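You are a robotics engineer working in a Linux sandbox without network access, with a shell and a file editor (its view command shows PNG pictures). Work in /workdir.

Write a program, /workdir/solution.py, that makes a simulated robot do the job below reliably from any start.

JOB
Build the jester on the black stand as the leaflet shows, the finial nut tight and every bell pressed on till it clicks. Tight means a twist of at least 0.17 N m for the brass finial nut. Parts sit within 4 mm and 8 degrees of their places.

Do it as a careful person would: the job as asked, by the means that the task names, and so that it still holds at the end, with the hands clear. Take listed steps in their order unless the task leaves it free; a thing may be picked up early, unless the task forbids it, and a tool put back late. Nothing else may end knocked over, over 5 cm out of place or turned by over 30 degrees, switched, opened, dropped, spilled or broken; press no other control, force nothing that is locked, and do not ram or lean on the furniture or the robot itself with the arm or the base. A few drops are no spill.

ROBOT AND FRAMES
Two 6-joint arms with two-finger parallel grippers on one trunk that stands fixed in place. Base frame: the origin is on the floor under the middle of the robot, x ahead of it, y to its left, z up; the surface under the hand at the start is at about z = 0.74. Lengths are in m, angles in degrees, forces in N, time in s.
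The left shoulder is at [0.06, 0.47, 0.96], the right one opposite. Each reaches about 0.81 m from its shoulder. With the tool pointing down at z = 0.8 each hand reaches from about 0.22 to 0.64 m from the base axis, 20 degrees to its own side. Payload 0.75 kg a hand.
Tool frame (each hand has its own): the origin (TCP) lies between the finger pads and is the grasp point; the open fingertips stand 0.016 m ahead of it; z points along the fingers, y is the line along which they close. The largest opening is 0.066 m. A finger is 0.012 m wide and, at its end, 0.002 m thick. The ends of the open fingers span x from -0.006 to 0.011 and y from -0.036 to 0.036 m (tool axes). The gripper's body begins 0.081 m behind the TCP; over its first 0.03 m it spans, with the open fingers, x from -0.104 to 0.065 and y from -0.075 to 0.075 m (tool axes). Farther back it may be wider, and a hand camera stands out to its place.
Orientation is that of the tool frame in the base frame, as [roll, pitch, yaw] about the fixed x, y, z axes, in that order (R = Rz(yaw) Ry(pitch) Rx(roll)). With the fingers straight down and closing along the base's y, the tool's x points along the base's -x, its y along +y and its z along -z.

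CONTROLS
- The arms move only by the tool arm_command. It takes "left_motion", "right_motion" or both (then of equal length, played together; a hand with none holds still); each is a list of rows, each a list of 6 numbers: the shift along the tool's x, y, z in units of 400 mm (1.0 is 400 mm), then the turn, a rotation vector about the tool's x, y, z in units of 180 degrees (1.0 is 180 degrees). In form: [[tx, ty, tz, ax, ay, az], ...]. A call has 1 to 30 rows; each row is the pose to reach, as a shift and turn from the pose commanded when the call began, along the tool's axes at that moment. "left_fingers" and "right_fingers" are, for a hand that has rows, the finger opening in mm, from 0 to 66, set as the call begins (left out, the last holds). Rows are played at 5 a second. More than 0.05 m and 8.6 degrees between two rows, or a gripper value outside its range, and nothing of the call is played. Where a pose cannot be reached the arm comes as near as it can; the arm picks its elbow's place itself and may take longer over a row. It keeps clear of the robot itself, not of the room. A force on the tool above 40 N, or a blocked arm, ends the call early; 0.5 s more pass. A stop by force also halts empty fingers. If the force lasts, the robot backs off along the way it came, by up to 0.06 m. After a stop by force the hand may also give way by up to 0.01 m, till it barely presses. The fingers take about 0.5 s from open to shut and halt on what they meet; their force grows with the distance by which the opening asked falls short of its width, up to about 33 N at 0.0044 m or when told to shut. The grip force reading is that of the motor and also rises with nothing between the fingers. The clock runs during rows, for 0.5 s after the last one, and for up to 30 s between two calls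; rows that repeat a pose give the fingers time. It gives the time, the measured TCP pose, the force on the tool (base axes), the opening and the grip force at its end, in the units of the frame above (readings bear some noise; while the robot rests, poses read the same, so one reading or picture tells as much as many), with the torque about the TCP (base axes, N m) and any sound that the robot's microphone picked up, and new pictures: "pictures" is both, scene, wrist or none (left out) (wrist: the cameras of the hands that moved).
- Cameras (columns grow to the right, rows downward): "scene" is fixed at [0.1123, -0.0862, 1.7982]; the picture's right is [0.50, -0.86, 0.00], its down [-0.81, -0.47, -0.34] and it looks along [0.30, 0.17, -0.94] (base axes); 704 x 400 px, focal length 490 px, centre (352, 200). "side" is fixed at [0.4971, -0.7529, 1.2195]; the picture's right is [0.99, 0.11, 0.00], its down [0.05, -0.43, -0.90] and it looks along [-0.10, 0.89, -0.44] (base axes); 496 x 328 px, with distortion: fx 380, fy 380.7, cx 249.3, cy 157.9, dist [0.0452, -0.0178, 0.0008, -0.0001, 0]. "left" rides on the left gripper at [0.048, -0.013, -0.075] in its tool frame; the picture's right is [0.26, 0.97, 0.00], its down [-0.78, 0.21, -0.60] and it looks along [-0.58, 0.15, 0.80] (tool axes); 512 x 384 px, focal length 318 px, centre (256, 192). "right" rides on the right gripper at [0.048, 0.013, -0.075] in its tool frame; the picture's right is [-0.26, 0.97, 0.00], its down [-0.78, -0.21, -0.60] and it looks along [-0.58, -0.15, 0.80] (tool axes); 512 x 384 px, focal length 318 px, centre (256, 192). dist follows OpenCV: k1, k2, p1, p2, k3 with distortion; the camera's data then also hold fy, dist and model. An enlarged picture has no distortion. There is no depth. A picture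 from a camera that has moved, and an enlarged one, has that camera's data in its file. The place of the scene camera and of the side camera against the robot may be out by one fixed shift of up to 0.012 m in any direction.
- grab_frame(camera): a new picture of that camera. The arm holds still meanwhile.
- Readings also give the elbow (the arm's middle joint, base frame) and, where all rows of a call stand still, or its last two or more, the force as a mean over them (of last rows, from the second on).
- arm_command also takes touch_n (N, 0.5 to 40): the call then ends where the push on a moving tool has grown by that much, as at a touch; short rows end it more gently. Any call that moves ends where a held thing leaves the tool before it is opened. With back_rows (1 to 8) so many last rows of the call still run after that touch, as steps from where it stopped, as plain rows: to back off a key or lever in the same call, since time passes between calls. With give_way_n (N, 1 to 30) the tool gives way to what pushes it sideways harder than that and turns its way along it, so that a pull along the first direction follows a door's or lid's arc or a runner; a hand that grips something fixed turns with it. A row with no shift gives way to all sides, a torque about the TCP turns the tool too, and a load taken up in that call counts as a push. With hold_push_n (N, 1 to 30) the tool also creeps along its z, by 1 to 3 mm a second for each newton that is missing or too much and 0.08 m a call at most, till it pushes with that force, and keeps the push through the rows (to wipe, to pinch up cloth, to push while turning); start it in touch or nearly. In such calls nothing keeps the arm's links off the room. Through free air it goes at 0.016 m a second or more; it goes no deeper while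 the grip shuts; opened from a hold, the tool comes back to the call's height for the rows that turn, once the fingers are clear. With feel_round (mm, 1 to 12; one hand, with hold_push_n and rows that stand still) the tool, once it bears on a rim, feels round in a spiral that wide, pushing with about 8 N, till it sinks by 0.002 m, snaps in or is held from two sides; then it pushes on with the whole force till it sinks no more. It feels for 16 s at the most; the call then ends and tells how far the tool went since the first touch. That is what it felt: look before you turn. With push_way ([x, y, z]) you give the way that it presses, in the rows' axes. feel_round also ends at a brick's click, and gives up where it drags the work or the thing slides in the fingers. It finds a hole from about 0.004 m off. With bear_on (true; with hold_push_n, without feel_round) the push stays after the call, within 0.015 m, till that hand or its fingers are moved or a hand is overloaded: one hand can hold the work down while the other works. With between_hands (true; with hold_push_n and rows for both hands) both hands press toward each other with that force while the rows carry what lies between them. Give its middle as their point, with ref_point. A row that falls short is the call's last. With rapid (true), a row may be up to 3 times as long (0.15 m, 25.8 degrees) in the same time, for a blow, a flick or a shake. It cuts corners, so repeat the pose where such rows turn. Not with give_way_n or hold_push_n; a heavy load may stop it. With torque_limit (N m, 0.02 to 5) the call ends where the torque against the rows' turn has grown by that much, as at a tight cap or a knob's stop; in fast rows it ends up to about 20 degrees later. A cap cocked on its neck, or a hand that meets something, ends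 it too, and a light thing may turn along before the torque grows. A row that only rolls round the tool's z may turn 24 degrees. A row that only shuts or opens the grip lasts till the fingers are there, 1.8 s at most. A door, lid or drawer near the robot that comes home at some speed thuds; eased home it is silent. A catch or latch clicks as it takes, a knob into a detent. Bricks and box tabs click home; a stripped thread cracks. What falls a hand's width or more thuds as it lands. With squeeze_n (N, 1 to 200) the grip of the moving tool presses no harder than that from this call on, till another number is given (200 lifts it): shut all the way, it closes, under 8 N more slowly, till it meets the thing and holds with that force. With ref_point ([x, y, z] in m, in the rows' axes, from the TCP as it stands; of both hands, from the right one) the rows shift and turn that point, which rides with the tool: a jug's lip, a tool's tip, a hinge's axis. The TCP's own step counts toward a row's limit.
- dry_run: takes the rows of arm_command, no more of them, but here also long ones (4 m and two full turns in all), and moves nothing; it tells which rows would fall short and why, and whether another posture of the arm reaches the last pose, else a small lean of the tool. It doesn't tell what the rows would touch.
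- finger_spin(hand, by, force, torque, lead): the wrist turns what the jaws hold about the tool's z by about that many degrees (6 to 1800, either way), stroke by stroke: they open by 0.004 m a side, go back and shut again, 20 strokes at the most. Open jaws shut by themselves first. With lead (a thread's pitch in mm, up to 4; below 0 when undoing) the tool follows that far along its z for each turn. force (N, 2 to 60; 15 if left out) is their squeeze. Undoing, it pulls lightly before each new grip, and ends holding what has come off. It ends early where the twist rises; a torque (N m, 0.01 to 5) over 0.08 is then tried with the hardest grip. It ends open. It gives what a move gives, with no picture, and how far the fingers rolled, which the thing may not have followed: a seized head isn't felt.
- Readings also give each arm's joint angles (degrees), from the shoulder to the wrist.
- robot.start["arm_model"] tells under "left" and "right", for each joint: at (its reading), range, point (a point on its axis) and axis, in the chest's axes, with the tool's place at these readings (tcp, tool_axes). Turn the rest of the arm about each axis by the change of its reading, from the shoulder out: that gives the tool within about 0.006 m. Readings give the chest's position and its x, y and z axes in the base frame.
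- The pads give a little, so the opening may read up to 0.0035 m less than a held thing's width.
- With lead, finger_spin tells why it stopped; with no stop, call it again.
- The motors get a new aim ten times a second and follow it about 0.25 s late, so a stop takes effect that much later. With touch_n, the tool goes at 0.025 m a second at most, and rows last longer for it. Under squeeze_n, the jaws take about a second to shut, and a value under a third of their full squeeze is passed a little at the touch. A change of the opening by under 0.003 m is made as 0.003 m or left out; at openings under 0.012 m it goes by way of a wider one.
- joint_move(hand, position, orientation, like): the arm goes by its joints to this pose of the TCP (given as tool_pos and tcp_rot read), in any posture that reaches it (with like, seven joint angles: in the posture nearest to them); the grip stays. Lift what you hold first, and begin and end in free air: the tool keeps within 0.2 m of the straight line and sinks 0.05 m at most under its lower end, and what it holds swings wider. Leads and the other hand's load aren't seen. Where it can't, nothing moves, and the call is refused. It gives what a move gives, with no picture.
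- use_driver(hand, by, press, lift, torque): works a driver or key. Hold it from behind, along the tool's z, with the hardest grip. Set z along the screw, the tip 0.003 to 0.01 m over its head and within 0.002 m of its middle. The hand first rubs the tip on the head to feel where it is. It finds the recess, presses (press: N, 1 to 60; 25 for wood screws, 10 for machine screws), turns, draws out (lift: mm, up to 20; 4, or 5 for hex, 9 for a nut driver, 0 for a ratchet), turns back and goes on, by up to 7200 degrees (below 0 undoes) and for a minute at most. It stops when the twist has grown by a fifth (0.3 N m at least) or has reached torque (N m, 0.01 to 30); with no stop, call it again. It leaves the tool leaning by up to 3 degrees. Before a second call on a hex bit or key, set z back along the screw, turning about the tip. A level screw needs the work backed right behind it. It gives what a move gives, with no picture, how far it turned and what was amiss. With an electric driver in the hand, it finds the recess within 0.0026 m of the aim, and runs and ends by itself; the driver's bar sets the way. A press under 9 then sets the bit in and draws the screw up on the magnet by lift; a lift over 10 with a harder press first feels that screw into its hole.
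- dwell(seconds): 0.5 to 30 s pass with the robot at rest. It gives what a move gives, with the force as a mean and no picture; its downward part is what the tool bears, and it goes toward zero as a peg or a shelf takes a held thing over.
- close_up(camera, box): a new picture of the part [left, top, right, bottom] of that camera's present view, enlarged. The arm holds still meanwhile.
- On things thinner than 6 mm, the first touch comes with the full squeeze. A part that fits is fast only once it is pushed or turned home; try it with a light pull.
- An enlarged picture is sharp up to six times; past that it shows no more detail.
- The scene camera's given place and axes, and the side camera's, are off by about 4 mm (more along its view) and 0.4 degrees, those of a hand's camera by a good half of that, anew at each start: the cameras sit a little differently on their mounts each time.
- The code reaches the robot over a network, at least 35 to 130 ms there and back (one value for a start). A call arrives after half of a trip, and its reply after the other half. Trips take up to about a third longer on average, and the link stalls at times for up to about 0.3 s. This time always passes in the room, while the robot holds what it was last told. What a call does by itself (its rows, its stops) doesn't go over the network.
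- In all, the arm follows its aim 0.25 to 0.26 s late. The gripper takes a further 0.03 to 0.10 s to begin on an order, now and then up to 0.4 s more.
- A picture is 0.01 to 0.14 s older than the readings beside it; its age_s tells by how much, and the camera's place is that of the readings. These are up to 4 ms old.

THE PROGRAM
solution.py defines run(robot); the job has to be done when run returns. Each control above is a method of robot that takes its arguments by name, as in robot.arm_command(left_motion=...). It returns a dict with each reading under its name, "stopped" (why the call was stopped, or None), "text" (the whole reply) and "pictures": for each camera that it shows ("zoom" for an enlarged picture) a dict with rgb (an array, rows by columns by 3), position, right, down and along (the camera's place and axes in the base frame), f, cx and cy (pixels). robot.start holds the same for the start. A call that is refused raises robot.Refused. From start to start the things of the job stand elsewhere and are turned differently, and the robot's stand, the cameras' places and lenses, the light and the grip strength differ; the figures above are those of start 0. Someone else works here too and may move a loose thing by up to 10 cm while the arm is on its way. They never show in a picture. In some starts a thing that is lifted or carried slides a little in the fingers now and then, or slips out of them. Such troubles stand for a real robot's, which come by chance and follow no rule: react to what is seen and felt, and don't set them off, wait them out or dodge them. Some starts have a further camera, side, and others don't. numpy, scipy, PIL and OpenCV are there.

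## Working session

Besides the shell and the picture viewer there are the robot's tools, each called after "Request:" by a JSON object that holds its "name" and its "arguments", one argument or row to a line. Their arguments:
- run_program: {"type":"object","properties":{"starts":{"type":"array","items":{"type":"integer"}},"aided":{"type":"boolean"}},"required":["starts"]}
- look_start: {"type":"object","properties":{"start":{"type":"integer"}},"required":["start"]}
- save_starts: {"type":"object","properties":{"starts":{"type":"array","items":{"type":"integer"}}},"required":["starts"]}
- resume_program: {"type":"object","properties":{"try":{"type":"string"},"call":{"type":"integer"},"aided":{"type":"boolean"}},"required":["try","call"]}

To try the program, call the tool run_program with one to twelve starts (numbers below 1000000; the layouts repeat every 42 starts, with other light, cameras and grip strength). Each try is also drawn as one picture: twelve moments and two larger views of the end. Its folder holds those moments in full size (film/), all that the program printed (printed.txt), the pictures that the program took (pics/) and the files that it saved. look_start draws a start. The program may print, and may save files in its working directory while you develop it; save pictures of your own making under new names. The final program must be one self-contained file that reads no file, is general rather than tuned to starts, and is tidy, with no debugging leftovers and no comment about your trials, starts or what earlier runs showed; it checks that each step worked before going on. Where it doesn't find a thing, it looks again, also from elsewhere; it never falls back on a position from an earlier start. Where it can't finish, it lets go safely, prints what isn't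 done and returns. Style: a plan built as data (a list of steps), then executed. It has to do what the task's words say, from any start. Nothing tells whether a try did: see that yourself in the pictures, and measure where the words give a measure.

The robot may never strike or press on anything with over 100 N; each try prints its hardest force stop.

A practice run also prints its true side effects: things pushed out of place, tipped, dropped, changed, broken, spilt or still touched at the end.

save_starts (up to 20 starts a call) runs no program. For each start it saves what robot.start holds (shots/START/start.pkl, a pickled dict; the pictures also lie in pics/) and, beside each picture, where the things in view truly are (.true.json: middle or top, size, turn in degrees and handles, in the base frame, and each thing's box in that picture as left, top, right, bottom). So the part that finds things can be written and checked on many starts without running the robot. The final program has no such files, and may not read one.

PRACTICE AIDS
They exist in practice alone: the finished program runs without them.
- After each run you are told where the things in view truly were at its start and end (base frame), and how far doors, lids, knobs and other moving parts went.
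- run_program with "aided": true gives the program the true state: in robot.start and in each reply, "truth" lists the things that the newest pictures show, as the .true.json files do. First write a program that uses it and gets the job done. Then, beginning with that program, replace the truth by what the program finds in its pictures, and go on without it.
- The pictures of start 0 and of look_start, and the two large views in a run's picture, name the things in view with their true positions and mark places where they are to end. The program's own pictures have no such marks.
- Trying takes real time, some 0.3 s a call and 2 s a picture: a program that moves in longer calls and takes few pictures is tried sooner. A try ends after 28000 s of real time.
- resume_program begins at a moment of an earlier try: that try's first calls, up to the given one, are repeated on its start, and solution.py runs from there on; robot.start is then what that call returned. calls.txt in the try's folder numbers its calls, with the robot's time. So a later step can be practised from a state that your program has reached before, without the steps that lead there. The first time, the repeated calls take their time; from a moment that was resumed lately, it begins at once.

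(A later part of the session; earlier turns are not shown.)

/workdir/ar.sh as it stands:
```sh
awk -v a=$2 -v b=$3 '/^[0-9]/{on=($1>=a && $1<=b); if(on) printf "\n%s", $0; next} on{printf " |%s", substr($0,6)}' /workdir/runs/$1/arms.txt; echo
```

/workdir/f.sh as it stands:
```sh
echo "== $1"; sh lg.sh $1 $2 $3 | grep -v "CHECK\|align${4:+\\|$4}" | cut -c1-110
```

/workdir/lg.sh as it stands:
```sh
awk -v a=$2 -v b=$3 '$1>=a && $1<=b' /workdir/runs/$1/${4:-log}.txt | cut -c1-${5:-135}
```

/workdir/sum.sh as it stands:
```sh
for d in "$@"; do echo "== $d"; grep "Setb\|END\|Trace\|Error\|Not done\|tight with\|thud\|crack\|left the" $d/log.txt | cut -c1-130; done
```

Request:
{"name": "run_program", "arguments": {
  "starts": [20,21,22,23,24,25,26,27,28,29,30,31]
}}

```text
start 20: the program ran to its end; ended at 2898 s after 1551 calls; force stops 0; side effects: none; picture: runs/045_start20/film.png
truly, at the start (base frame, m): black jester stand middle [0.434, 0.098, 0.827], turned -172.0 degrees; purple ruff middle [0.51, 0.311, 0.757], turned -42.0 degrees; yellow frill middle [0.468, 0.497, 0.755], turned -46.0 degrees; masked jester head middle [0.383, 0.311, 0.777], turned -176.0 degrees; harlequin crown middle [0.377, 0.224, 0.76], turned -67.0 degrees; red horn middle [0.577, 0.155, 0.756], turned -50.0 degrees; green horn middle [0.615, -0.239, 0.756], turned -34.0 degrees; red horn middle [0.622, -0.002, 0.751], turned 116.0 degrees; green horn middle [0.578, -0.303, 0.752], turned -175.0 degrees; brass finial nut middle [0.305, 0.44, 0.762], turned 86.0 degrees; silver bell middle [0.333, -0.286, 0.76], turned 33.0 degrees; gold bell middle [0.31, -0.059, 0.759], turned -141.0 degrees; silver bell middle [0.433, -0.103, 0.76], turned 15.0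 degrees; gold bell middle [0.322, -0.022, 0.759], turned -7.0 degrees; silver bell middle [0.435, -0.047, 0.76], turned -32.0 degrees; gold bell middle [0.325, 0.018, 0.759], turned 30.0 degrees
truly, at the end (base frame, m): black jester stand middle [0.428, 0.098, 0.827], turned -176.0 degrees; purple ruff middle [0.428, 0.098, 0.795], turned -87.0 degrees; yellow frill middle [0.428, 0.099, 0.809], turned -177.0 degrees; masked jester head middle [0.428, 0.098, 0.844], turned 91.0 degrees; harlequin crown middle [0.428, 0.098, 0.883], turned -89.0 degrees; red horn middle [0.429, 0.058, 0.916], turned -89.0 degrees; green horn middle [0.387, 0.097, 0.916], turned -179.0 degrees; red horn middle [0.427, 0.139, 0.916], turned 91.0 degrees; green horn middle [0.469, 0.099, 0.917], turned 1.0 degrees; brass finial nut middle [0.428, 0.098, 0.907], turned 58.0 degrees; silver bell middle [0.471, 0.06, 0.802], turned -41.0 degrees; gold bell middle [0.491, 0.1, 0.963], turned -161.0 degrees; silver bell middle [0.466, 0.141, 0.802], turned 36.0 degrees; gold bell middle [0.427, 0.162, 0.963], turned 61.0 degrees; silver bell middle [0.386, 0.136, 0.802], turned -104.0 degrees; gold bell middle [0.365, 0.097, 0.963], turned -1.0 degrees

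start 21: the program ran to its end; ended at 3058 s after 1629 calls; force stops 0; side effects: none; picture: runs/045_start21/film.png
truly, at the start (base frame, m): black jester stand middle [0.452, 0.072, 0.827], turned -44.0 degrees; purple ruff middle [0.539, 0.389, 0.757], turned 104.0 degrees; yellow frill middle [0.385, 0.481, 0.754], turned -105.0 degrees; masked jester head middle [0.431, 0.241, 0.777], turned 165.0 degrees; harlequin crown middle [0.301, 0.098, 0.76], turned 67.0 degrees; red horn middle [0.585, -0.086, 0.756], turned -169.0 degrees; green horn middle [0.528, -0.33, 0.752], turned -119.0 degrees; red horn middle [0.594, -0.192, 0.753], turned -176.0 degrees; green horn middle [0.554, -0.174, 0.775], turned -150.0 degrees; brass finial nut middle [0.286, 0.434, 0.762], turned 22.0 degrees; silver bell middle [0.434, -0.322, 0.76], turned -163.0 degrees; gold bell middle [0.407, -0.05, 0.759], turned -178.0 degrees; silver bell middle [0.35, -0.061, 0.76], turned -147.0 degrees; gold bell middle [0.302, -0.142, 0.759], turned 51.0 degrees; silver bell middle [0.361, -0.301, 0.76], turned 177.0 degrees; gold bell middle [0.316, -0.209, 0.759], turned -167.0 degrees
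truly, at the end (base frame, m): black jester stand middle [0.445, 0.077, 0.827], turned -56.0 degrees; purple ruff middle [0.445, 0.077, 0.795], turned 124.0 degrees; yellow frill middle [0.445, 0.078, 0.809], turned 124.0 degrees; masked jester head middle [0.445, 0.077, 0.844], turned 122.0 degrees; harlequin crown middle [0.445, 0.077, 0.883], turned 31.0 degrees; red horn middle [0.466, 0.043, 0.917], turned -59.0 degrees; green horn middle [0.48, 0.099, 0.917], turned 31.0 degrees; red horn middle [0.423, 0.112, 0.917], turned 121.0 degrees; green horn middle [0.41, 0.056, 0.917], turned -149.0 degrees; brass finial nut middle [0.445, 0.077, 0.907], turned 10.0 degrees; silver bell middle [0.389, 0.088, 0.802], turned 169.0 degrees; gold bell middle [0.411, 0.131, 0.963], turned -117.0 degrees; silver bell middle [0.455, 0.133, 0.802], turned -99.0 degrees; gold bell middle [0.499, 0.11, 0.963], turned 76.0 degrees; silver bell middle [0.501, 0.066, 0.802], turned 93.0 degrees; gold bell middle [0.478, 0.023, 0.963], turned 88.0 degrees

start 22: the program ran to its end; ended at 4238 s after 2331 calls; force stops 0; side effects: none; picture: runs/045_start22/film.png
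truly, at the start (base frame, m): black jester stand middle [0.48, 0.071, 0.827], turned 89.0 degrees; purple ruff middle [0.552, 0.337, 0.757], turned -43.0 degrees; yellow frill middle [0.472, 0.454, 0.755], turned -78.0 degrees; masked jester head middle [0.368, 0.514, 0.777], turned 6.0 degrees; harlequin crown middle [0.396, 0.297, 0.76], turned 169.0 degrees; red horn middle [0.691, -0.138, 0.748], turned 73.0 degrees; green horn middle [0.638, 0.032, 0.756], turned 79.0 degrees; red horn middle [0.646, -0.065, 0.756], turned 150.0 degrees; green horn middle [0.661, -0.218, 0.756], turned -23.0 degrees; brass finial nut middle [0.349, 0.446, 0.762], turned -168.0 degrees; silver bell middle [0.378, -0.257, 0.76], turned -73.0 degrees; gold bell middle [0.377, 0.138, 0.759], turned -68.0 degrees; silver bell middle [0.351, -0.009, 0.76], turned -162.0 degrees; gold bell middle [0.463, -0.258, 0.759], turned 175.0 degrees; silver bell middle [0.526, -0.267, 0.76], turned 78.0 degrees; gold bell middle [0.456, -0.195, 0.759], turned 144.0 degrees
truly, at the end (base frame, m): black jester stand middle [0.474, 0.073, 0.827], turned 90.0 degrees; purple ruff middle [0.474, 0.073, 0.795], turned 0.0 degrees; yellow frill middle [0.474, 0.073, 0.809], turned 179.0 degrees; masked jester head middle [0.474, 0.073, 0.844], turned -92.0 degrees; harlequin crown middle [0.474, 0.073, 0.883], turned 88.0 degrees; red horn middle [0.515, 0.071, 0.917], turned -2.0 degrees; green horn middle [0.476, 0.114, 0.917], turned 88.0 degrees; red horn middle [0.433, 0.075, 0.917], turned 178.0 degrees; green horn middle [0.473, 0.032, 0.917], turned -92.0 degrees; brass finial nut middle [0.474, 0.073, 0.907], turned 53.0 degrees; silver bell middle [0.514, 0.032, 0.802], turned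 -149.0 degrees; gold bell middle [0.411, 0.076, 0.963], turned -155.0 degrees; silver bell middle [0.434, 0.114, 0.802], turned -91.0 degrees; gold bell middle [0.538, 0.07, 0.963], turned 161.0 degrees; silver bell middle [0.434, 0.033, 0.802], turned 86.0 degrees; gold bell middle [0.472, 0.01, 0.963], turned -157.0 degrees

start 23: the program ran to its end; ended at 3213 s after 1853 calls; force stops 0; side effects: none; picture: runs/045_start23/film.png
truly, at the start (base frame, m): black jester stand middle [0.369, 0.044, 0.827], turned 89.0 degrees; purple ruff middle [0.5, 0.258, 0.757], turned -167.0 degrees; yellow frill middle [0.458, 0.443, 0.755], turned 5.0 degrees; masked jester head middle [0.355, 0.308, 0.777], turned -44.0 degrees; harlequin crown middle [0.304, 0.217, 0.76], turned -18.0 degrees; red horn middle [0.466, -0.309, 0.753], turned 163.0 degrees; green horn middle [0.536, 0.009, 0.756], turned -106.0 degrees; red horn middle [0.556, 0.069, 0.756], turned 69.0 degrees; green horn middle [0.584, -0.146, 0.756], turned -55.0 degrees; brass finial nut middle [0.337, 0.442, 0.762], turned -36.0 degrees; silver bell middle [0.482, 0.164, 0.76], turned -122.0 degrees; gold bell middle [0.449, -0.304, 0.759], turned 144.0 degrees; silver bell middle [0.317, -0.099, 0.76], turned -157.0 degrees; gold bell middle [0.304, -0.305, 0.759], turned 79.0 degrees; silver bell middle [0.483, 0.053, 0.76], turned 103.0 degrees; gold bell middle [0.381, 0.154, 0.759], turned -40.0 degrees
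truly, at the end (base frame, m): black jester stand middle [0.365, 0.049, 0.827], turned 86.0 degrees; purple ruff middle [0.365, 0.048, 0.795], turned -94.0 degrees; yellow frill middle [0.365, 0.049, 0.809], turned -95.0 degrees; masked jester head middle [0.365, 0.049, 0.844], turned -97.0 degrees; harlequin crown middle [0.365, 0.049, 0.883], turned -6.0 degrees; red horn middle [0.361, 0.008, 0.916], turned -96.0 degrees; green horn middle [0.324, 0.053, 0.916], turned 174.0 degrees; red horn middle [0.369, 0.09, 0.916], turned 84.0 degrees; green horn middle [0.405, 0.044, 0.917], turned -6.0 degrees; brass finial nut middle [0.365, 0.049, 0.907], turned -92.0 degrees; silver bell middle [0.408, 0.085, 0.802], turned -172.0 degrees; gold bell middle [0.302, 0.055, 0.963], turned -140.0 degrees; silver bell middle [0.322, 0.011, 0.802], turned -126.0 degrees; gold bell middle [0.359, -0.014, 0.963], turned 58.0 degrees; silver bell middle [0.328, 0.092, 0.802], turned 22.0 degrees; gold bell middle [0.371, 0.112, 0.963], turned -6.0 degrees

start 24: the program ran to its end; ended at 3242 s after 1759 calls; force stops 0; side effects: none; picture: runs/045_start24/film.png
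truly, at the start (base frame, m): black jester stand middle [0.438, 0.096, 0.827], turned -98.0 degrees; purple ruff middle [0.547, 0.281, 0.757], turned 75.0 degrees; yellow frill middle [0.468, 0.494, 0.755], turned 33.0 degrees; masked jester head middle [0.334, 0.334, 0.777], turned 176.0 degrees; harlequin crown middle [0.381, 0.242, 0.76], turned -72.0 degrees; red horn middle [0.572, -0.059, 0.756], turned 147.0 degrees; green horn middle [0.595, -0.228, 0.756], turned -40.0 degrees; red horn middle [0.528, -0.121, 0.796], turned -2.0 degrees; green horn middle [0.653, 0.086, 0.747], turned 49.0 degrees; brass finial nut middle [0.313, 0.492, 0.762], turned -93.0 degrees; silver bell middle [0.329, -0.1, 0.76], turned -106.0 degrees; gold bell middle [0.313, 0.039, 0.759], turned -101.0 degrees; silver bell middle [0.404, -0.263, 0.76], turned -158.0 degrees; gold bell middle [0.29, -0.117, 0.759], turned -62.0 degrees; silver bell middle [0.329, -0.171, 0.76], turned 47.0 degrees; gold bell middle [0.353, -0.018, 0.759], turned -100.0 degrees
truly, at the end (base frame, m): black jester stand middle [0.433, 0.1, 0.827], turned -104.0 degrees; purple ruff middle [0.433, 0.099, 0.795], turned 76.0 degrees; yellow frill middle [0.433, 0.1, 0.809], turned 76.0 degrees; masked jester head middle [0.433, 0.1, 0.844], turned 164.0 degrees; harlequin crown middle [0.433, 0.1, 0.883], turned -106.0 degrees; red horn middle [0.393, 0.111, 0.917], turned 164.0 degrees; green horn middle [0.421, 0.06, 0.917], turned -106.0 degrees; red horn middle [0.472, 0.088, 0.917], turned -16.0 degrees; green horn middle [0.444, 0.139, 0.917], turned 74.0 degrees; brass finial nut middle [0.433, 0.1, 0.907], turned -156.0 degrees; silver bell middle [0.404, 0.148, 0.802], turned -28.0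 degrees; gold bell middle [0.451, 0.16, 0.963], turned -60.0 degrees; silver bell middle [0.384, 0.07, 0.802], turned -27.0 degrees; gold bell middle [0.494, 0.082, 0.963], turned -76.0 degrees; silver bell middle [0.482, 0.128, 0.802], turned 30.0 degrees; gold bell middle [0.372, 0.118, 0.963], turned -154.0 degrees

start 25: the program ran to its end; ended at 3533 s after 1846 calls; force stops 0; side effects: none; picture: runs/045_start25/film.png
truly, at the start (base frame, m): black jester stand middle [0.459, 0.107, 0.827], turned 171.0 degrees; purple ruff middle [0.615, 0.378, 0.757], turned -72.0 degrees; yellow frill middle [0.541, 0.525, 0.755], turned -94.0 degrees; masked jester head middle [0.482, 0.411, 0.777], turned 82.0 degrees; harlequin crown middle [0.425, 0.235, 0.76], turned -11.0 degrees; red horn middle [0.558, -0.28, 0.752], turned -119.0 degrees; green horn middle [0.655, -0.135, 0.756], turned -58.0 degrees; red horn middle [0.647, -0.238, 0.771], turned -134.0 degrees; green horn middle [0.589, -0.208, 0.796], turned -1.0 degrees; brass finial nut middle [0.382, 0.496, 0.762], turned 115.0 degrees; silver bell middle [0.356, 0.004, 0.76], turned 112.0 degrees; gold bell middle [0.451, -0.059, 0.759], turned 130.0 degrees; silver bell middle [0.4, -0.133, 0.76], turned -99.0 degrees; gold bell middle [0.407, -0.01, 0.759], turned -82.0 degrees; silver bell middle [0.365, -0.25, 0.76], turned -96.0 degrees; gold bell middle [0.356, 0.242, 0.759], turned 170.0 degrees
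truly, at the end (base frame, m): black jester stand middle [0.45, 0.108, 0.827], turned 163.0 degrees; purple ruff middle [0.45, 0.108, 0.795], turned -108.0 degrees; yellow frill middle [0.45, 0.108, 0.809], turned -108.0 degrees; masked jester head middle [0.45, 0.109, 0.844], turned 71.0 degrees; harlequin crown middle [0.45, 0.109, 0.883], turned 71.0 degrees; red horn middle [0.436, 0.07, 0.917], turned -109.0 degrees; green horn middle [0.411, 0.122, 0.917], turned 161.0 degrees; red horn middle [0.464, 0.147, 0.917], turned 71.0 degrees; green horn middle [0.488, 0.095, 0.917], turned -19.0 degrees; brass finial nut middle [0.45, 0.108, 0.907], turned 51.0 degrees; silver bell middle [0.424, 0.159, 0.802], turned 176.0 degrees; gold bell middle [0.471, 0.168, 0.963], turned 153.0 degrees; silver bell middle [0.4, 0.082, 0.802], turned -121.0 degrees; gold bell middle [0.39, 0.128, 0.963], turned -176.0 degrees; silver bell middle [0.476, 0.058, 0.802], turned -4.0 degrees; gold bell middle [0.51, 0.087, 0.963], turned 34.0 degrees

start 26: the program ran to its end; ended at 3255 s after 1793 calls; force stops 0; side effects: none; picture: runs/045_start26/film.png
truly, at the start (base frame, m): black jester stand middle [0.466, 0.078, 0.827], turned -170.0 degrees; purple ruff middle [0.519, 0.304, 0.757], turned -46.0 degrees; yellow frill middle [0.486, 0.454, 0.755], turned -165.0 degrees; masked jester head middle [0.354, 0.351, 0.777], turned 15.0 degrees; harlequin crown middle [0.312, 0.185, 0.76], turned -103.0 degrees; red horn middle [0.564, -0.303, 0.756], turned -149.0 degrees; green horn middle [0.604, -0.243, 0.757], turned 131.0 degrees; red horn middle [0.571, -0.036, 0.756], turned -109.0 degrees; green horn middle [0.534, -0.245, 0.796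], turned -1.0 degrees; brass finial nut middle [0.401, 0.476, 0.762], turned 78.0 degrees; silver bell middle [0.322, 0.062, 0.76], turned 50.0 degrees; gold bell middle [0.327, -0.301, 0.759], turned -36.0 degrees; silver bell middle [0.306, -0.169, 0.76], turned -109.0 degrees; gold bell middle [0.411, -0.297, 0.759], turned -160.0 degrees; silver bell middle [0.452, -0.308, 0.76], turned 1.0 degrees; gold bell middle [0.348, -0.254, 0.759], turned 138.0 degrees
truly, at the end (base frame, m): black jester stand middle [0.458, 0.08, 0.827], turned 180.0 degrees; purple ruff middle [0.458, 0.079, 0.795], turned 0.0 degrees; yellow frill middle [0.458, 0.08, 0.809], turned 88.0 degrees; masked jester head middle [0.458, 0.08, 0.844], turned -92.0 degrees; harlequin crown middle [0.458, 0.08, 0.883], turned -92.0 degrees; red horn middle [0.456, 0.039, 0.917], turned -92.0 degrees; green horn middle [0.417, 0.082, 0.917], turned 178.0 degrees; red horn middle [0.46, 0.121, 0.917], turned 88.0 degrees; green horn middle [0.499, 0.078, 0.916], turned -2.0 degrees; brass finial nut middle [0.458, 0.08, 0.907], turned 14.0 degrees; silver bell middle [0.417, 0.039, 0.802], turned 88.0 degrees; gold bell middle [0.521, 0.078, 0.963], turned -93.0 degrees; silver bell middle [0.418, 0.12, 0.802], turned -135.0 degrees; gold bell middle [0.394, 0.084, 0.963], turned -15.0 degrees; silver bell middle [0.498, 0.039, 0.802], turned -31.0 degrees; gold bell middle [0.456, 0.016, 0.963], turned -154.0 degrees

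start 27: the program ran to its end; ended at 3732 s after 1730 calls; force stops 0; side effects: js head on the floor; picture: runs/045_start27/film.png
truly, at the start (base frame, m): black jester stand middle [0.425, 0.08, 0.827], turned -70.0 degrees; purple ruff middle [0.505, 0.255, 0.757], turned 7.0 degrees; yellow frill middle [0.363, 0.506, 0.754], turned -80.0 degrees; masked jester head middle [0.333, 0.359, 0.777], turned -89.0 degrees; harlequin crown middle [0.313, 0.22, 0.76], turned 71.0 degrees; red horn middle [0.612, -0.029, 0.751], turned -49.0 degrees; green horn middle [0.601, -0.211, 0.756], turned -45.0 degrees; red horn middle [0.592, 0.088, 0.756], turned 92.0 degrees; green horn middle [0.541, -0.236, 0.78], turned 142.0 degrees; brass finial nut middle [0.487, 0.423, 0.762], turned -29.0 degrees; silver bell middle [0.386, -0.316, 0.751], turned -172.0 degrees; gold bell middle [0.345, -0.236, 0.759], turned 72.0 degrees; silver bell middle [0.414, -0.277, 0.76], turned 31.0 degrees; gold bell middle [0.3, -0.229, 0.759], turned 166.0 degrees; silver bell middle [0.323, -0.301, 0.76], turned -48.0 degrees; gold bell middle [0.395, -0.087, 0.759], turned 99.0 degrees
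truly, at the end (base frame, m): black jester stand middle [0.424, 0.08, 0.827], turned -70.0 degrees; purple ruff middle [0.424, 0.08, 0.795], turned 25.0 degrees; yellow frill middle [0.424, 0.08, 0.809], turned 114.0 degrees; masked jester head middle [0.611, 0.301, 0.027], turned 3.0 degrees; harlequin crown middle [0.313, 0.22, 0.76], turned 71.0 degrees; red horn middle [0.612, -0.029, 0.751], turned -49.0 degrees; green horn middle [0.601, -0.211, 0.756], turned -45.0 degrees; red horn middle [0.592, 0.088, 0.756], turned 92.0 degrees; green horn middle [0.541, -0.236, 0.78], turned 142.0 degrees; brass finial nut middle [0.487, 0.423, 0.762], turned -29.0 degrees; silver bell middle [0.404, 0.026, 0.802], turned 116.0 degrees; gold bell middle [0.345, -0.236, 0.759], turned 72.0 degrees; silver bell middle [0.371, 0.1, 0.802], turned 128.0 degrees; gold bell middle [0.3, -0.229, 0.759], turned 166.0 degrees; silver bell middle [0.478, 0.06, 0.802], turned 84.0 degrees; gold bell middle [0.395, -0.087, 0.759], turned 99.0 degrees

start 28: the program ran to its end; ended at 3300 s after 1759 calls; force stops 0; side effects: none; picture: runs/045_start28/film.png
truly, at the start (base frame, m): black jester stand middle [0.405, 0.077, 0.827], turned -91.0 degrees; purple ruff middle [0.596, 0.187, 0.757], turned 120.0 degrees; yellow frill middle [0.425, 0.55, 0.754], turned 1.0 degrees; masked jester head middle [0.379, 0.404, 0.777], turned -140.0 degrees; harlequin crown middle [0.536, 0.326, 0.76], turned 156.0 degrees; red horn middle [0.555, 0.078, 0.756], turned -99.0 degrees; green horn middle [0.684, -0.094, 0.748], turned 80.0 degrees; red horn middle [0.639, -0.039, 0.756], turned 158.0 degrees; green horn middle [0.56, -0.246, 0.756], turned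 37.0 degrees; brass finial nut middle [0.381, 0.293, 0.762], turned -98.0 degrees; silver bell middle [0.373, 0.239, 0.76], turned -129.0 degrees; gold bell middle [0.457, -0.125, 0.759], turned 9.0 degrees; silver bell middle [0.357, -0.073, 0.76], turned 27.0 degrees; gold bell middle [0.519, 0.023, 0.759], turned 8.0 degrees; silver bell middle [0.442, -0.076, 0.76], turned 63.0 degrees; gold bell middle [0.371, -0.035, 0.759], turned -98.0 degrees
truly, at the end (base frame, m): black jester stand middle [0.404, 0.082, 0.827], turned -90.0 degrees; purple ruff middle [0.405, 0.082, 0.795], turned 90.0 degrees; yellow frill middle [0.405, 0.082, 0.809], turned 179.0 degrees; masked jester head middle [0.405, 0.082, 0.844], turned 178.0 degrees; harlequin crown middle [0.405, 0.082, 0.883], turned 88.0 degrees; red horn middle [0.445, 0.08, 0.916], turned -2.0 degrees; green horn middle [0.406, 0.123, 0.916], turned 88.0 degrees; red horn middle [0.364, 0.084, 0.916], turned 178.0 degrees; green horn middle [0.403, 0.041, 0.917], turned -92.0 degrees; brass finial nut middle [0.404, 0.082, 0.907], turned -118.0 degrees; silver bell middle [0.445, 0.042, 0.802], turned 17.0 degrees; gold bell middle [0.403, 0.019, 0.963], turned -62.0 degrees; silver bell middle [0.445, 0.123, 0.802], turned 33.0 degrees; gold bell middle [0.341, 0.085, 0.963], turned 9.0 degrees; silver bell middle [0.364, 0.122, 0.802], turned 15.0 degrees; gold bell middle [0.407, 0.146, 0.963], turned -90.0 degrees

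start 29: the program ran to its end; ended at 3200 s after 1801 calls; force stops 0; side effects: none; picture: runs/045_start29/film.png
truly, at the start (base frame, m): black jester stand middle [0.442, 0.081, 0.827], turned 89.0 degrees; purple ruff middle [0.555, 0.286, 0.757], turned -76.0 degrees; yellow frill middle [0.415, 0.459, 0.755], turned 88.0 degrees; masked jester head middle [0.316, 0.333, 0.777], turned -120.0 degrees; harlequin crown middle [0.381, 0.234, 0.76], turned 81.0 degrees; red horn middle [0.461, -0.337, 0.751], turned -149.0 degrees; green horn middle [0.553, -0.307, 0.756], turned -107.0 degrees; red horn middle [0.54, -0.137, 0.796], turned 1.0 degrees; green horn middle [0.611, -0.226, 0.756], turned -50.0 degrees; brass finial nut middle [0.459, 0.292, 0.762], turned 165.0 degrees; silver bell middle [0.325, 0.028, 0.76], turned -45.0 degrees; gold bell middle [0.348, -0.317, 0.759], turned -178.0 degrees; silver bell middle [0.303, -0.211, 0.76], turned -173.0 degrees; gold bell middle [0.43, -0.359, 0.748], turned 43.0 degrees; silver bell middle [0.36, -0.089, 0.76], turned -52.0 degrees; gold bell middle [0.307, 0.124, 0.759], turned -79.0 degrees
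truly, at the end (base frame, m): black jester stand middle [0.433, 0.087, 0.827], turned 80.0 degrees; purple ruff middle [0.433, 0.087, 0.795], turned 170.0 degrees; yellow frill middle [0.433, 0.087, 0.809], turned 80.0 degrees; masked jester head middle [0.433, 0.087, 0.844], turned -102.0 degrees; harlequin crown middle [0.433, 0.087, 0.883], turned 78.0 degrees; red horn middle [0.473, 0.078, 0.916], turned -12.0 degrees; green horn middle [0.424, 0.047, 0.917], turned -102.0 degrees; red horn middle [0.393, 0.095, 0.916], turned 168.0 degrees; green horn middle [0.442, 0.127, 0.916], turned 78.0 degrees; brass finial nut middle [0.433, 0.087, 0.907], turned 94.0 degrees; silver bell middle [0.48, 0.119, 0.802], turned -69.0 degrees; gold bell middle [0.495, 0.073, 0.963], turned -41.0 degrees; silver bell middle [0.466, 0.04, 0.802], turned 94.0 degrees; gold bell middle [0.419, 0.025, 0.963], turned -138.0 degrees; silver bell middle [0.386, 0.054, 0.802], turned -40.0 degrees; gold bell middle [0.371, 0.1, 0.963], turned -118.0 degrees

start 30: the program ran to its end; ended at 3696 s after 2096 calls; force stops 0; side effects: none; picture: runs/045_start30/film.png
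truly, at the start (base frame, m): black jester stand middle [0.489, 0.157, 0.827], turned -150.0 degrees; purple ruff middle [0.537, 0.357, 0.757], turned -121.0 degrees; yellow frill middle [0.344, 0.363, 0.755], turned -41.0 degrees; masked jester head middle [0.32, 0.638, 0.768], turned -176.0 degrees; harlequin crown middle [0.326, 0.226, 0.76], turned 34.0 degrees; red horn middle [0.633, -0.097, 0.748], turned 78.0 degrees; green horn middle [0.525, -0.106, 0.796], turned -2.0 degrees; red horn middle [0.61, -0.028, 0.752], turned 33.0 degrees; green horn middle [0.575, -0.274, 0.747], turned -128.0 degrees; brass finial nut middle [0.317, 0.49, 0.762], turned -149.0 degrees; silver bell middle [0.404, -0.153, 0.76], turned -56.0 degrees; gold bell middle [0.371, -0.032, 0.759], turned 35.0 degrees; silver bell middle [0.301, -0.108, 0.76], turned -138.0 degrees; gold bell middle [0.469, -0.211, 0.759], turned 136.0 degrees; silver bell middle [0.3, -0.284, 0.749], turned -55.0 degrees; gold bell middle [0.294, -0.032, 0.759], turned -12.0 degrees
truly, at the end (base frame, m): black jester stand middle [0.479, 0.161, 0.827], turned -159.0 degrees; purple ruff middle [0.48, 0.161, 0.795], turned 111.0 degrees; yellow frill middle [0.479, 0.161, 0.809], turned 21.0 degrees; masked jester head middle [0.479, 0.161, 0.844], turned 110.0 degrees; harlequin crown middle [0.479, 0.161, 0.883], turned 19.0 degrees; red horn middle [0.493, 0.122, 0.917], turned -71.0 degrees; green horn middle [0.441, 0.147, 0.917], turned -161.0 degrees; red horn middle [0.466, 0.2, 0.917], turned 109.0 degrees; green horn middle [0.518, 0.174, 0.917], turned 19.0 degrees; brass finial nut middle [0.479, 0.161, 0.907], turned 157.0 degrees; silver bell middle [0.427, 0.184, 0.802],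 turned -113.0 degrees; gold bell middle [0.46, 0.221, 0.963], turned 110.0 degrees; silver bell middle [0.456, 0.109, 0.802], turned -71.0 degrees; gold bell middle [0.539, 0.182, 0.963], turned 122.0 degrees; silver bell middle [0.532, 0.138, 0.802], turned -128.0 degrees; gold bell middle [0.42, 0.14, 0.963], turned -15.0 degrees

start 31: the program ran to its end; ended at 3512 s after 1992 calls; force stops 0; side effects: none; picture: runs/045_start31/film.png
truly, at the start (base frame, m): black jester stand middle [0.47, 0.09, 0.827], turned -45.0 degrees; purple ruff middle [0.555, 0.276, 0.757], turned -2.0 degrees; yellow frill middle [0.492, 0.454, 0.755], turned 95.0 degrees; masked jester head middle [0.331, 0.343, 0.777], turned 41.0 degrees; harlequin crown middle [0.37, 0.238, 0.76], turned 10.0 degrees; red horn middle [0.539, -0.076, 0.796], turned 0.0 degrees; green horn middle [0.59, -0.183, 0.77], turned -155.0 degrees; red horn middle [0.591, -0.06, 0.756], turned -39.0 degrees; green horn middle [0.596, -0.234, 0.756], turned -38.0 degrees; brass finial nut middle [0.424, 0.336, 0.762], turned 97.0 degrees; silver bell middle [0.297, -0.031, 0.76], turned 43.0 degrees; gold bell middle [0.332, 0.131, 0.759], turned -108.0 degrees; silver bell middle [0.398, -0.052, 0.76], turned 35.0 degrees; gold bell middle [0.314, -0.073, 0.759], turned -165.0 degrees; silver bell middle [0.343, 0.014, 0.76], turned 175.0 degrees; gold bell middle [0.323, -0.188, 0.759], turned 20.0 degrees
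truly, at the end (base frame, m): black jester stand middle [0.462, 0.1, 0.827], turned -60.0 degrees; purple ruff middle [0.463, 0.099, 0.795], turned -60.0 degrees; yellow frill middle [0.462, 0.1, 0.809], turned 119.0 degrees; masked jester head middle [0.462, 0.1, 0.844], turned 27.0 degrees; harlequin crown middle [0.462, 0.1, 0.883], turned 27.0 degrees; red horn middle [0.498, 0.119, 0.916], turned 27.0 degrees; green horn middle [0.444, 0.136, 0.916], turned 117.0 degrees; red horn middle [0.426, 0.081, 0.916], turned -153.0 degrees; green horn middle [0.481, 0.063, 0.916], turned -63.0 degrees; brass finial nut middle [0.462, 0.1, 0.907], turned 50.0 degrees; silver bell middle [0.518, 0.084, 0.802], turned 0.0 degrees; gold bell middle [0.518, 0.129, 0.963], turned -108.0 degrees; silver bell middle [0.447, 0.045, 0.802], turned 88.0 degrees; gold bell middle [0.406, 0.07, 0.963], turned -168.0 degrees; silver bell middle [0.478, 0.154, 0.802], turned 180.0 degrees; gold bell middle [0.492, 0.043, 0.963], turned -77.0 degrees
```

```bash
cd /workdir; cp -r src src_045; sh sum.sh runs/045* | cut -c1-200
```

```text
== runs/045_start20
 883 The nut is tight with 0.22 N m
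1551 END real 2916 cpu 252
== runs/045_start21
 371 Setback: the silver bell is not where it was
 989 The nut is tight with 0.19 N m
1286 Setback: the red horn is not where it was
1629 END real 3054 cpu 273
== runs/045_start22
1192 The nut is tight with 0.25 N m
1226 Setback: the fingers missed the red horn
1505 Setback: the fingers missed the green horn
1539    >> 1539 stopped in row 5 (left hand): the held thing left the tool; the commanded pose is now the measured one
1539 Setback: the left arm was stopped: stopped in row 5 (left hand): the held thing left the tool; the commanded pose is now the 
1754 Setback: the fingers missed the red horn
1769 Setback: the red horn is not where it was
2118 Setback: the gold bell does not click
2331 END real 4118 cpu 353
== runs/045_start23
  82 Setback: the ruff has moved
  95 Setback: the ruff is not where it was
 932 The nut is tight with 0.32 N m
1853 END real 3478 cpu 324
== runs/045_start24
 929 The nut is tight with 0.26 N m
1151 Setback: the green horn has moved
1170 Setback: the green horn has moved
1188 Setback: the green horn has moved
1759 END real 3243 cpu 289
== runs/045_start25
 590 Setback: the fingers do not get round the crown
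 604 Setback: the crown is not where it was
1082 The nut is tight with 0.20 N m
1450 Setback: the green horn is not made out in the fingers
1846 END real 3470 cpu 295
== runs/045_start26
 194 Setback: the silver bell does not click
 988 The nut is tight with 0.25 N m
1129    >> 1129 heard: thud
1129    >> 1129 stopped in row 6 (right hand): the held thing left the tool; the commanded pose is now the measured one
1129 Setback: the right arm was stopped: stopped in row 6 (right hand): the held thing left the tool; the commanded pose is now th
1793 END real 3251 cpu 298
== runs/045_start27
 515 Setback: the head is not made out in the fingers
 521    >> 521 heard: thud, thud
 521    >> 521 stopped in row 30 (left hand): the held thing left the tool; the commanded pose is now the measured one
 521 Setback: the left arm was stopped: stopped in row 30 (left hand): the held thing left the tool; the commanded pose is now the
 644 Setback: no head is in sight
 764 Setback: no head is in sight
 884 Setback: no head is in sight
1004 Setback: no head is in sight
1124 Setback: no head is in sight
1244 Setback: no head is in sight
1364 Setback: no head is in sight
1484 Setback: no head is in sight
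1604 Setback: no head is in sight
1724 Setback: no head is in sight
1730 Not done: put the head on the post
1730 Not done: put the crown on the post
1730 Not done: set the nut on the thread
1730 Not done: screw the nut tight
1730 Not done: stand the horns in the crown
1730 Not done: press the gold bells on the horns
1730 END real 2693 cpu 321
== runs/045_start28
 964 The nut is tight with 0.28 N m
1304 Setback: the fingers missed the red horn
1336 Setback: the fingers missed the red horn
1759 END real 3289 cpu 291
== runs/045_start29
 589 Setback: the nut is not where it was
1023 The nut is tight with 0.26 N m
1412 Setback: the red horn is not where it was
1801 END real 3265 cpu 283
== runs/045_start30
 465 Setback: the silver bell does not click
1252 The nut is tight with 0.22 N m
1678 Setback: the red horn cannot be seated as it is held
2096 END real 3848 cpu 325
== runs/045_start31
 157 Setback: the silver bell cannot be seated as it is held
1191 The nut is tight with 0.21 N m
1249 Setback: the fingers do not get round the green horn
1280 Setback: the green horn is not where it was
1992 END real 3535 cpu 293
```

```bash
cd /workdir && sh f.sh 045_start27 470 530; sh ar.sh 045_start27 505 523 | cut -c1-170
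```

```text
== 045_start27
 470     press 12 [0.7 -0.1 -0.5] F [3.7 -3.7 16.0]
 482    follow_host stand 0.52 [0.1 0.1 0.0 0.0 0.0 0.0] #92
 482    is_seated frill 0.49 [0.2 0.4 0.8 -0.1 -0.0 -0.1] #93
 483 Done: put the frill on the post
 483 FIT head t 891 real 825
 491    inspect head 0.70 [344.0 349.0 776.9] moved 1.4 tilt 0 #94
 499    follow_host stand 0.55 [0.2 -0.1 0.0 0.0 0.0 0.0] #95
 499    sight_host stand 0.57 [-0.4 0.3 0.1 0.0 0.0 -0.1] #96
 499    sight_host stand 0.58 [-0.4 0.3 0.1 0.0 0.0 0.0] #97
 499   take left head cost 0.0 w 56/66 lean 7 tilt 0 [-0.7 -0.4 24.6]
 504    reach_for head 0.75 [-0.2 0.1 -0.0 0.1 0.2 -0.7] #98
 512    shut w 54.0 [1.1 -0.0 0.5]
 515    grip1 0.07 [0.0 0.0 0.0 0.0 -0.0 0.0] w 48.9 #99
 515 Setback: the head is not made out in the fingers
 515   free_hands
 520    grip1 0.29 [0.1 1.1 7.6 -33.7 34.1 -19.5] w 48.9 #100
 520   set_down
 521    >> 521 heard: thud, thud
 521    >> 521 stopped in row 30 (left hand): the held thing left the tool; the commanded pose is now the meas
 521 Setback: the left arm was stopped: stopped in row 30 (left hand): the held thing left the tool; the comma
 521   free_hands
 525 FIT head t 964 real 876
 525   look_for

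505 l q [-19.25 6.23 136.06 -7.90 32.64 43.53] tip [342.6 350.2 800.0] F [-0.1 1.0 3.1] w 65.9 | glide goal-q [-0.02 0.21 -0.12 0.52 0.15 -0.26] tipgoal [342.7 351.1 799.
506 l q [-19.31 8.23 136.04 -8.20 30.60 43.87] tip [344.6 349.6 790.4] F [0.8 0.3 4.1] w 65.9 | settle goal-q [-0.12 0.15 0.06 0.33 0.08 -0.17] tipgoal [343.3 350.1 789.3
507 l q [-19.49 8.31 136.03 -7.66 30.67 43.33] tip [344.1 349.9 789.9] F [1.4 1.6 3.9] w 65.9 | settle goal-q [0.06 0.07 0.07 -0.21 0.01 0.37] tipgoal [343.3 350.1 789.3]
508 l q [-19.64 7.93 136.50 -8.37 30.38 44.00] tip [342.1 348.5 790.5] F [0.3 -0.5 3.8] w 65.9 | settle goal-q [0.21 0.46 -0.40 0.50 0.30 -0.30] tipgoal [343.3 350.1 789.
509 l q [-19.55 8.37 136.08 -7.96 30.71 43.54] tip [343.2 349.3 789.5] F [0.5 1.0 3.9] w 65.9 | settle goal-q [0.12 0.01 0.03 0.09 -0.03 0.16] tipgoal [343.3 350.1 789.3]
510 l q [-19.42 8.54 135.98 -7.72 30.64 43.47] tip [344.0 350.2 788.9] F [0.4 0.3 4.8] w 65.9 | settle goal-q [-0.01 -0.16 0.12 -0.15 0.04 0.23] tipgoal [343.3 350.1 789.
511 l q [-19.71 12.46 135.92 -9.00 26.52 44.67] tip [347.0 347.4 770.2] F [-2.1 1.2 4.2] w 65.9 | glide goal-q [-0.05 -0.05 0.29 -0.09 0.04 0.10] tipgoal [344.6 347.9 769
512 l q [-19.67 12.45 135.94 -8.85 26.60 44.58] tip [346.8 348.0 770.1] F [-1.1 0.2 0.1] w 54.0 | fingers goal-q [-0.04 0.02 -0.02 -0.15 -0.08 0.09] tipgoal [347.0 347.4 
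513 l q [-19.30 6.96 134.73 -7.15 32.91 43.10] tip [349.8 348.9 800.7] F [1.7 -0.9 -6.0] w 48.9 | glide goal-q [-0.38 -0.11 0.30 0.10 0.10 -0.62] tipgoal [346.8 348.0 800
514 l q [-19.25 6.93 134.70 -7.14 32.98 43.14] tip [350.0 349.0 801.0] F [-3.7 1.4 -2.0] w 48.9 | fingers goal-q [-0.05 0.04 0.04 -0.01 -0.08 -0.04] tipgoal [349.8 348.9 
516 r q [-35.12 -20.54 104.69 0.24 85.05 -0.23] tip [295.1 -640.7 1079.3] F [2.1 -1.4 -0.5] w 27.3 | fingers goal-q [-0.02 0.09 -0.12 -0.01 0.02 0.08] tipgoal [295.4 -641
517 r q [-35.12 -20.54 104.69 0.24 85.05 -0.23] tip [295.1 -640.7 1079.3] F [2.2 -1.6 -0.3] w 27.3
518 l q [-19.15 6.89 134.71 -7.16 33.16 43.26] tip [349.6 349.7 801.1] F [0.1 -0.7 -2.5] w 48.9 | fingers goal-q [-0.15 -0.16 0.14 -0.00 -0.23 -0.17] tipgoal [349.5 348.9
519 l q [-18.88 1.82 133.29 -6.08 39.43 42.40] tip [350.1 350.9 831.0] F [1.3 -0.7 -7.2] w 48.9 | glide goal-q [-0.29 0.08 -0.15 0.12 0.24 -0.66] tipgoal [349.6 349.7 831
521 l q [-73.88 28.50 75.52 52.30 67.69 -112.59] tip [366.5 -10.3 980.9] F [0.5 1.2 0.5] w 0.0
522 r q [-35.10 -20.55 104.72 0.24 85.04 -0.22] tip [295.1 -640.6 1079.2] F [-1.2 0.0 -1.7] w 27.3 | fingers goal-q [-0.02 0.01 -0.03 0.00 0.02 -0.02] tipgoal [295.1 -640
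523 r q [-35.07 -20.54 104.69 0.13 85.05 -0.18] tip [295.0 -640.9 1079.3] F [1.8 -1.1 0.7] w 27.3
```

```bash
cd /workdir && python3 xs.py 045_start27 3 0.8 98 99 100; grep -n "HEAD\b" src/b_shapes.py; sed -n 225,316p src/b_shapes.py
```

```text
305:HEAD = Kind('head', head_shape(), WHITE, 1, 0.6, 120, *round_grasps(55.6, 31, 20, CLEAR_OF_NOSE))
316:STOCK = [RACK, LEAFLET, STAND, RUFF, FRILL, CROWN, HEAD, *HORNS * 2, NUT] + [GOLD_BELL] * 4 + [SILVER_BELL] * 4
    def __getitem__(self, which):
        return Grasps(self.frame[which], self.width[which], self.opening[which], self.cost[which])


@dataclass(eq=False)
class Kind:
    """clarity: the share of its edges that a good close picture shows; lean: how far it may lie tilted;
    makeshifts: grasps that only serve to get it out of an awkward place."""
    name: str
    shape: Shape
    paint: int
    symmetry: int
    clarity: float
    lean: int = 0
    grasps: Grasps = None
    makeshifts: Grasps = None


@dataclass(eq=False)
class Thing:
    """host: the thing on which it has been fitted; seat: its due pose on that; lay: its pose when last picked up."""
    kind: Kind
    pose: np.ndarray
    host: 'Thing' = None
    seat: np.ndarray = None
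    lay: np.ndarray = None
    tries: int = 0

    @property
    def body(self):
        return self.kind.shape, self.pose

    @property
    def middle(self):
        return carry(self.pose, self.kind.shape.middle)


def round_grasps(width, height, floor, headings=range(0, 360, 15), lean_cost=2.5):
    """Grasps across a round body at a height, the fingertips staying above the floor (mm); then those from the side."""
    steep = np.array([62, 80, 100, 125, 150])
    heading, pitch = lattice(headings, np.r_[np.arange(-52.5, 53, 7.5), steep, -steep]).T * DEG
    from_above = abs(pitch) < 1
    beyond = np.minimum((height - floor - 5 * abs(np.sin(pitch))) / np.cos(pitch), height - floor)
    beyond = np.where(from_above, beyond, 0.6 * (height - floor)) * MM
    frames = shift(height * MM * Z) @ tool_axes(heading, pitch) @ shift(beyond[:, None] * Z - FINGERTIP)
    widths = np.full(len(frames), width * MM)
    costs = np.where(from_above, lean_cost * (pitch - 0.1) ** 2, 8 * abs(pitch))
    grasps = Grasps(frames, widths, np.minimum(widths + 10 * MM, FULLY_OPEN), costs)
    return grasps[from_above], grasps[~from_above]


def horn_grasps(places, skews, depths, slack):
    """Across the horn at places along it, so many degrees askew, the fingertips so many mm past its middle."""
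    line, _, girths = horn_line(np.linspace(0, 8, 31))
    line, girths = np.r_[line, np.outer([-3, -7, -11, -15], Z)], np.r_[girths, [4.7] * 4]
    roll, pitch, flip = lattice(range(0, 360, 12), range(-60, 61, 10), [0, 180]).T * DEG
    found = []
    for u, skew, depth in itertools.product(places, skews, depths):
        (middle,), (way,), (radius,) = horn_line([u]) if u > 0 else ([-11 * Z], [Z], [4.1])
        tips = (axes(way, Y, np.cross(way, Y), middle * MM) @ turn(X, roll) @ tool_axes(skew * DEG, pitch, flip)
                @ shift((depth - 2.5 * abs(np.sin(pitch)))[:, None] * MM * Z))
        x, y, z = np.moveaxis(carry(inverse(tips), line * MM), -1, 0) / MM
        outside = np.hypot(np.maximum(z, 0), np.maximum(abs(x) - 5 + 0.3 * np.minimum(z, 0), 0))
        bulge = abs(y) + np.sqrt(np.maximum(girths ** 2 - outside ** 2, 0)) + 0.1 * np.minimum(z + 5, 0)
        excess = np.maximum(np.where(outside < girths, bulge, 0).max(1) - radius, 0)
        costs = pitch ** 2 + 0.5 * excess + 0.08 * (u - 2.8) ** 2 + ((5 - depth) / 3) ** 2
        columns = tips @ shift(-FINGERTIP), 0 * costs + 2 * MM * radius, 2 * MM * (radius + excess + slack), costs
        found.append([column[excess < 1.3 + 0.2 * abs(skew)] for column in columns])
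    return Grasps(*map(np.concatenate, zip(*found)))


HORN_GRASPS = (horn_grasps(np.arange(0.8, 6.1, 0.75), [0], [5], 4),
               horn_grasps([-1, 0.7, 1.6, 2.5, 3.4, 4.3, 5.2, 6.1, 7], [-36, -18, 0, 18, 36], [3, 0.5], 2.2))
ROUND = 24
CLEAR_OF_NOSE = [*range(0, 91, 15), *range(180, 271, 15)]
LEAFLET = Kind('leaflet', leaflet_shape(), WHITE, 1, 0.6)
RACK = Kind('rack', rack_shape(), WOOD, 2, 0.7)
STAND = Kind('stand', stand_shape(), DARK, 4, 0.62)
RUFF = Kind('ruff', ruff_shape(), PURPLE, 4, 0.36, 5, *round_grasps(30, 11, 5.5))
FRILL = Kind('frill', frill_shape(), YELLOW, 4, 0.55, 10, *round_grasps(26, 9.5, 5.2))
HEAD = Kind('head', head_shape(), WHITE, 1, 0.6, 120, *round_grasps(55.6, 31, 20, CLEAR_OF_NOSE))
CROWN = Kind('crown', crown_shape(), RED, 4, 0.4, 10, *round_grasps(59.6, 12, 4))
NUT = Kind('nut', nut_shape(), YELLOW, ROUND, 0.52, 150, *round_grasps(25, 9, 3))
SILVER_BELL = Kind('silver bell', bell_shape(9.5, 12.15, SILVER), SILVER, ROUND, 0.46, 180,
                   *round_grasps(19, 12.2, 5.5, lean_cost=6))
GOLD_BELL = Kind('gold bell', bell_shape(8.5, 11.3, YELLOW), YELLOW, ROUND, 0.5, 180,
                 *round_grasps(17, 11.3, 5, lean_cost=6))
RED_HORN = Kind('red horn', horn_shape(RED), RED, 1, 0.6, 150, *HORN_GRASPS)
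GREEN_HORN = Kind('green horn', horn_shape(GREEN), GREEN, 1, 0.52, 150, *HORN_GRASPS)
HORNS, BELLS = (RED_HORN, GREEN_HORN), (SILVER_BELL, GOLD_BELL)
SLIT_BELLS = {SILVER_BELL: bell_shape(9.5, 12.15, SILVER, (0, 90)), GOLD_BELL: bell_shape(8.5, 11.3, YELLOW, (0, 90))}
STOCK = [RACK, LEAFLET, STAND, RUFF, FRILL, CROWN, HEAD, *HORNS * 2, NUT] + [GOLD_BELL] * 4 + [SILVER_BELL] * 4
```

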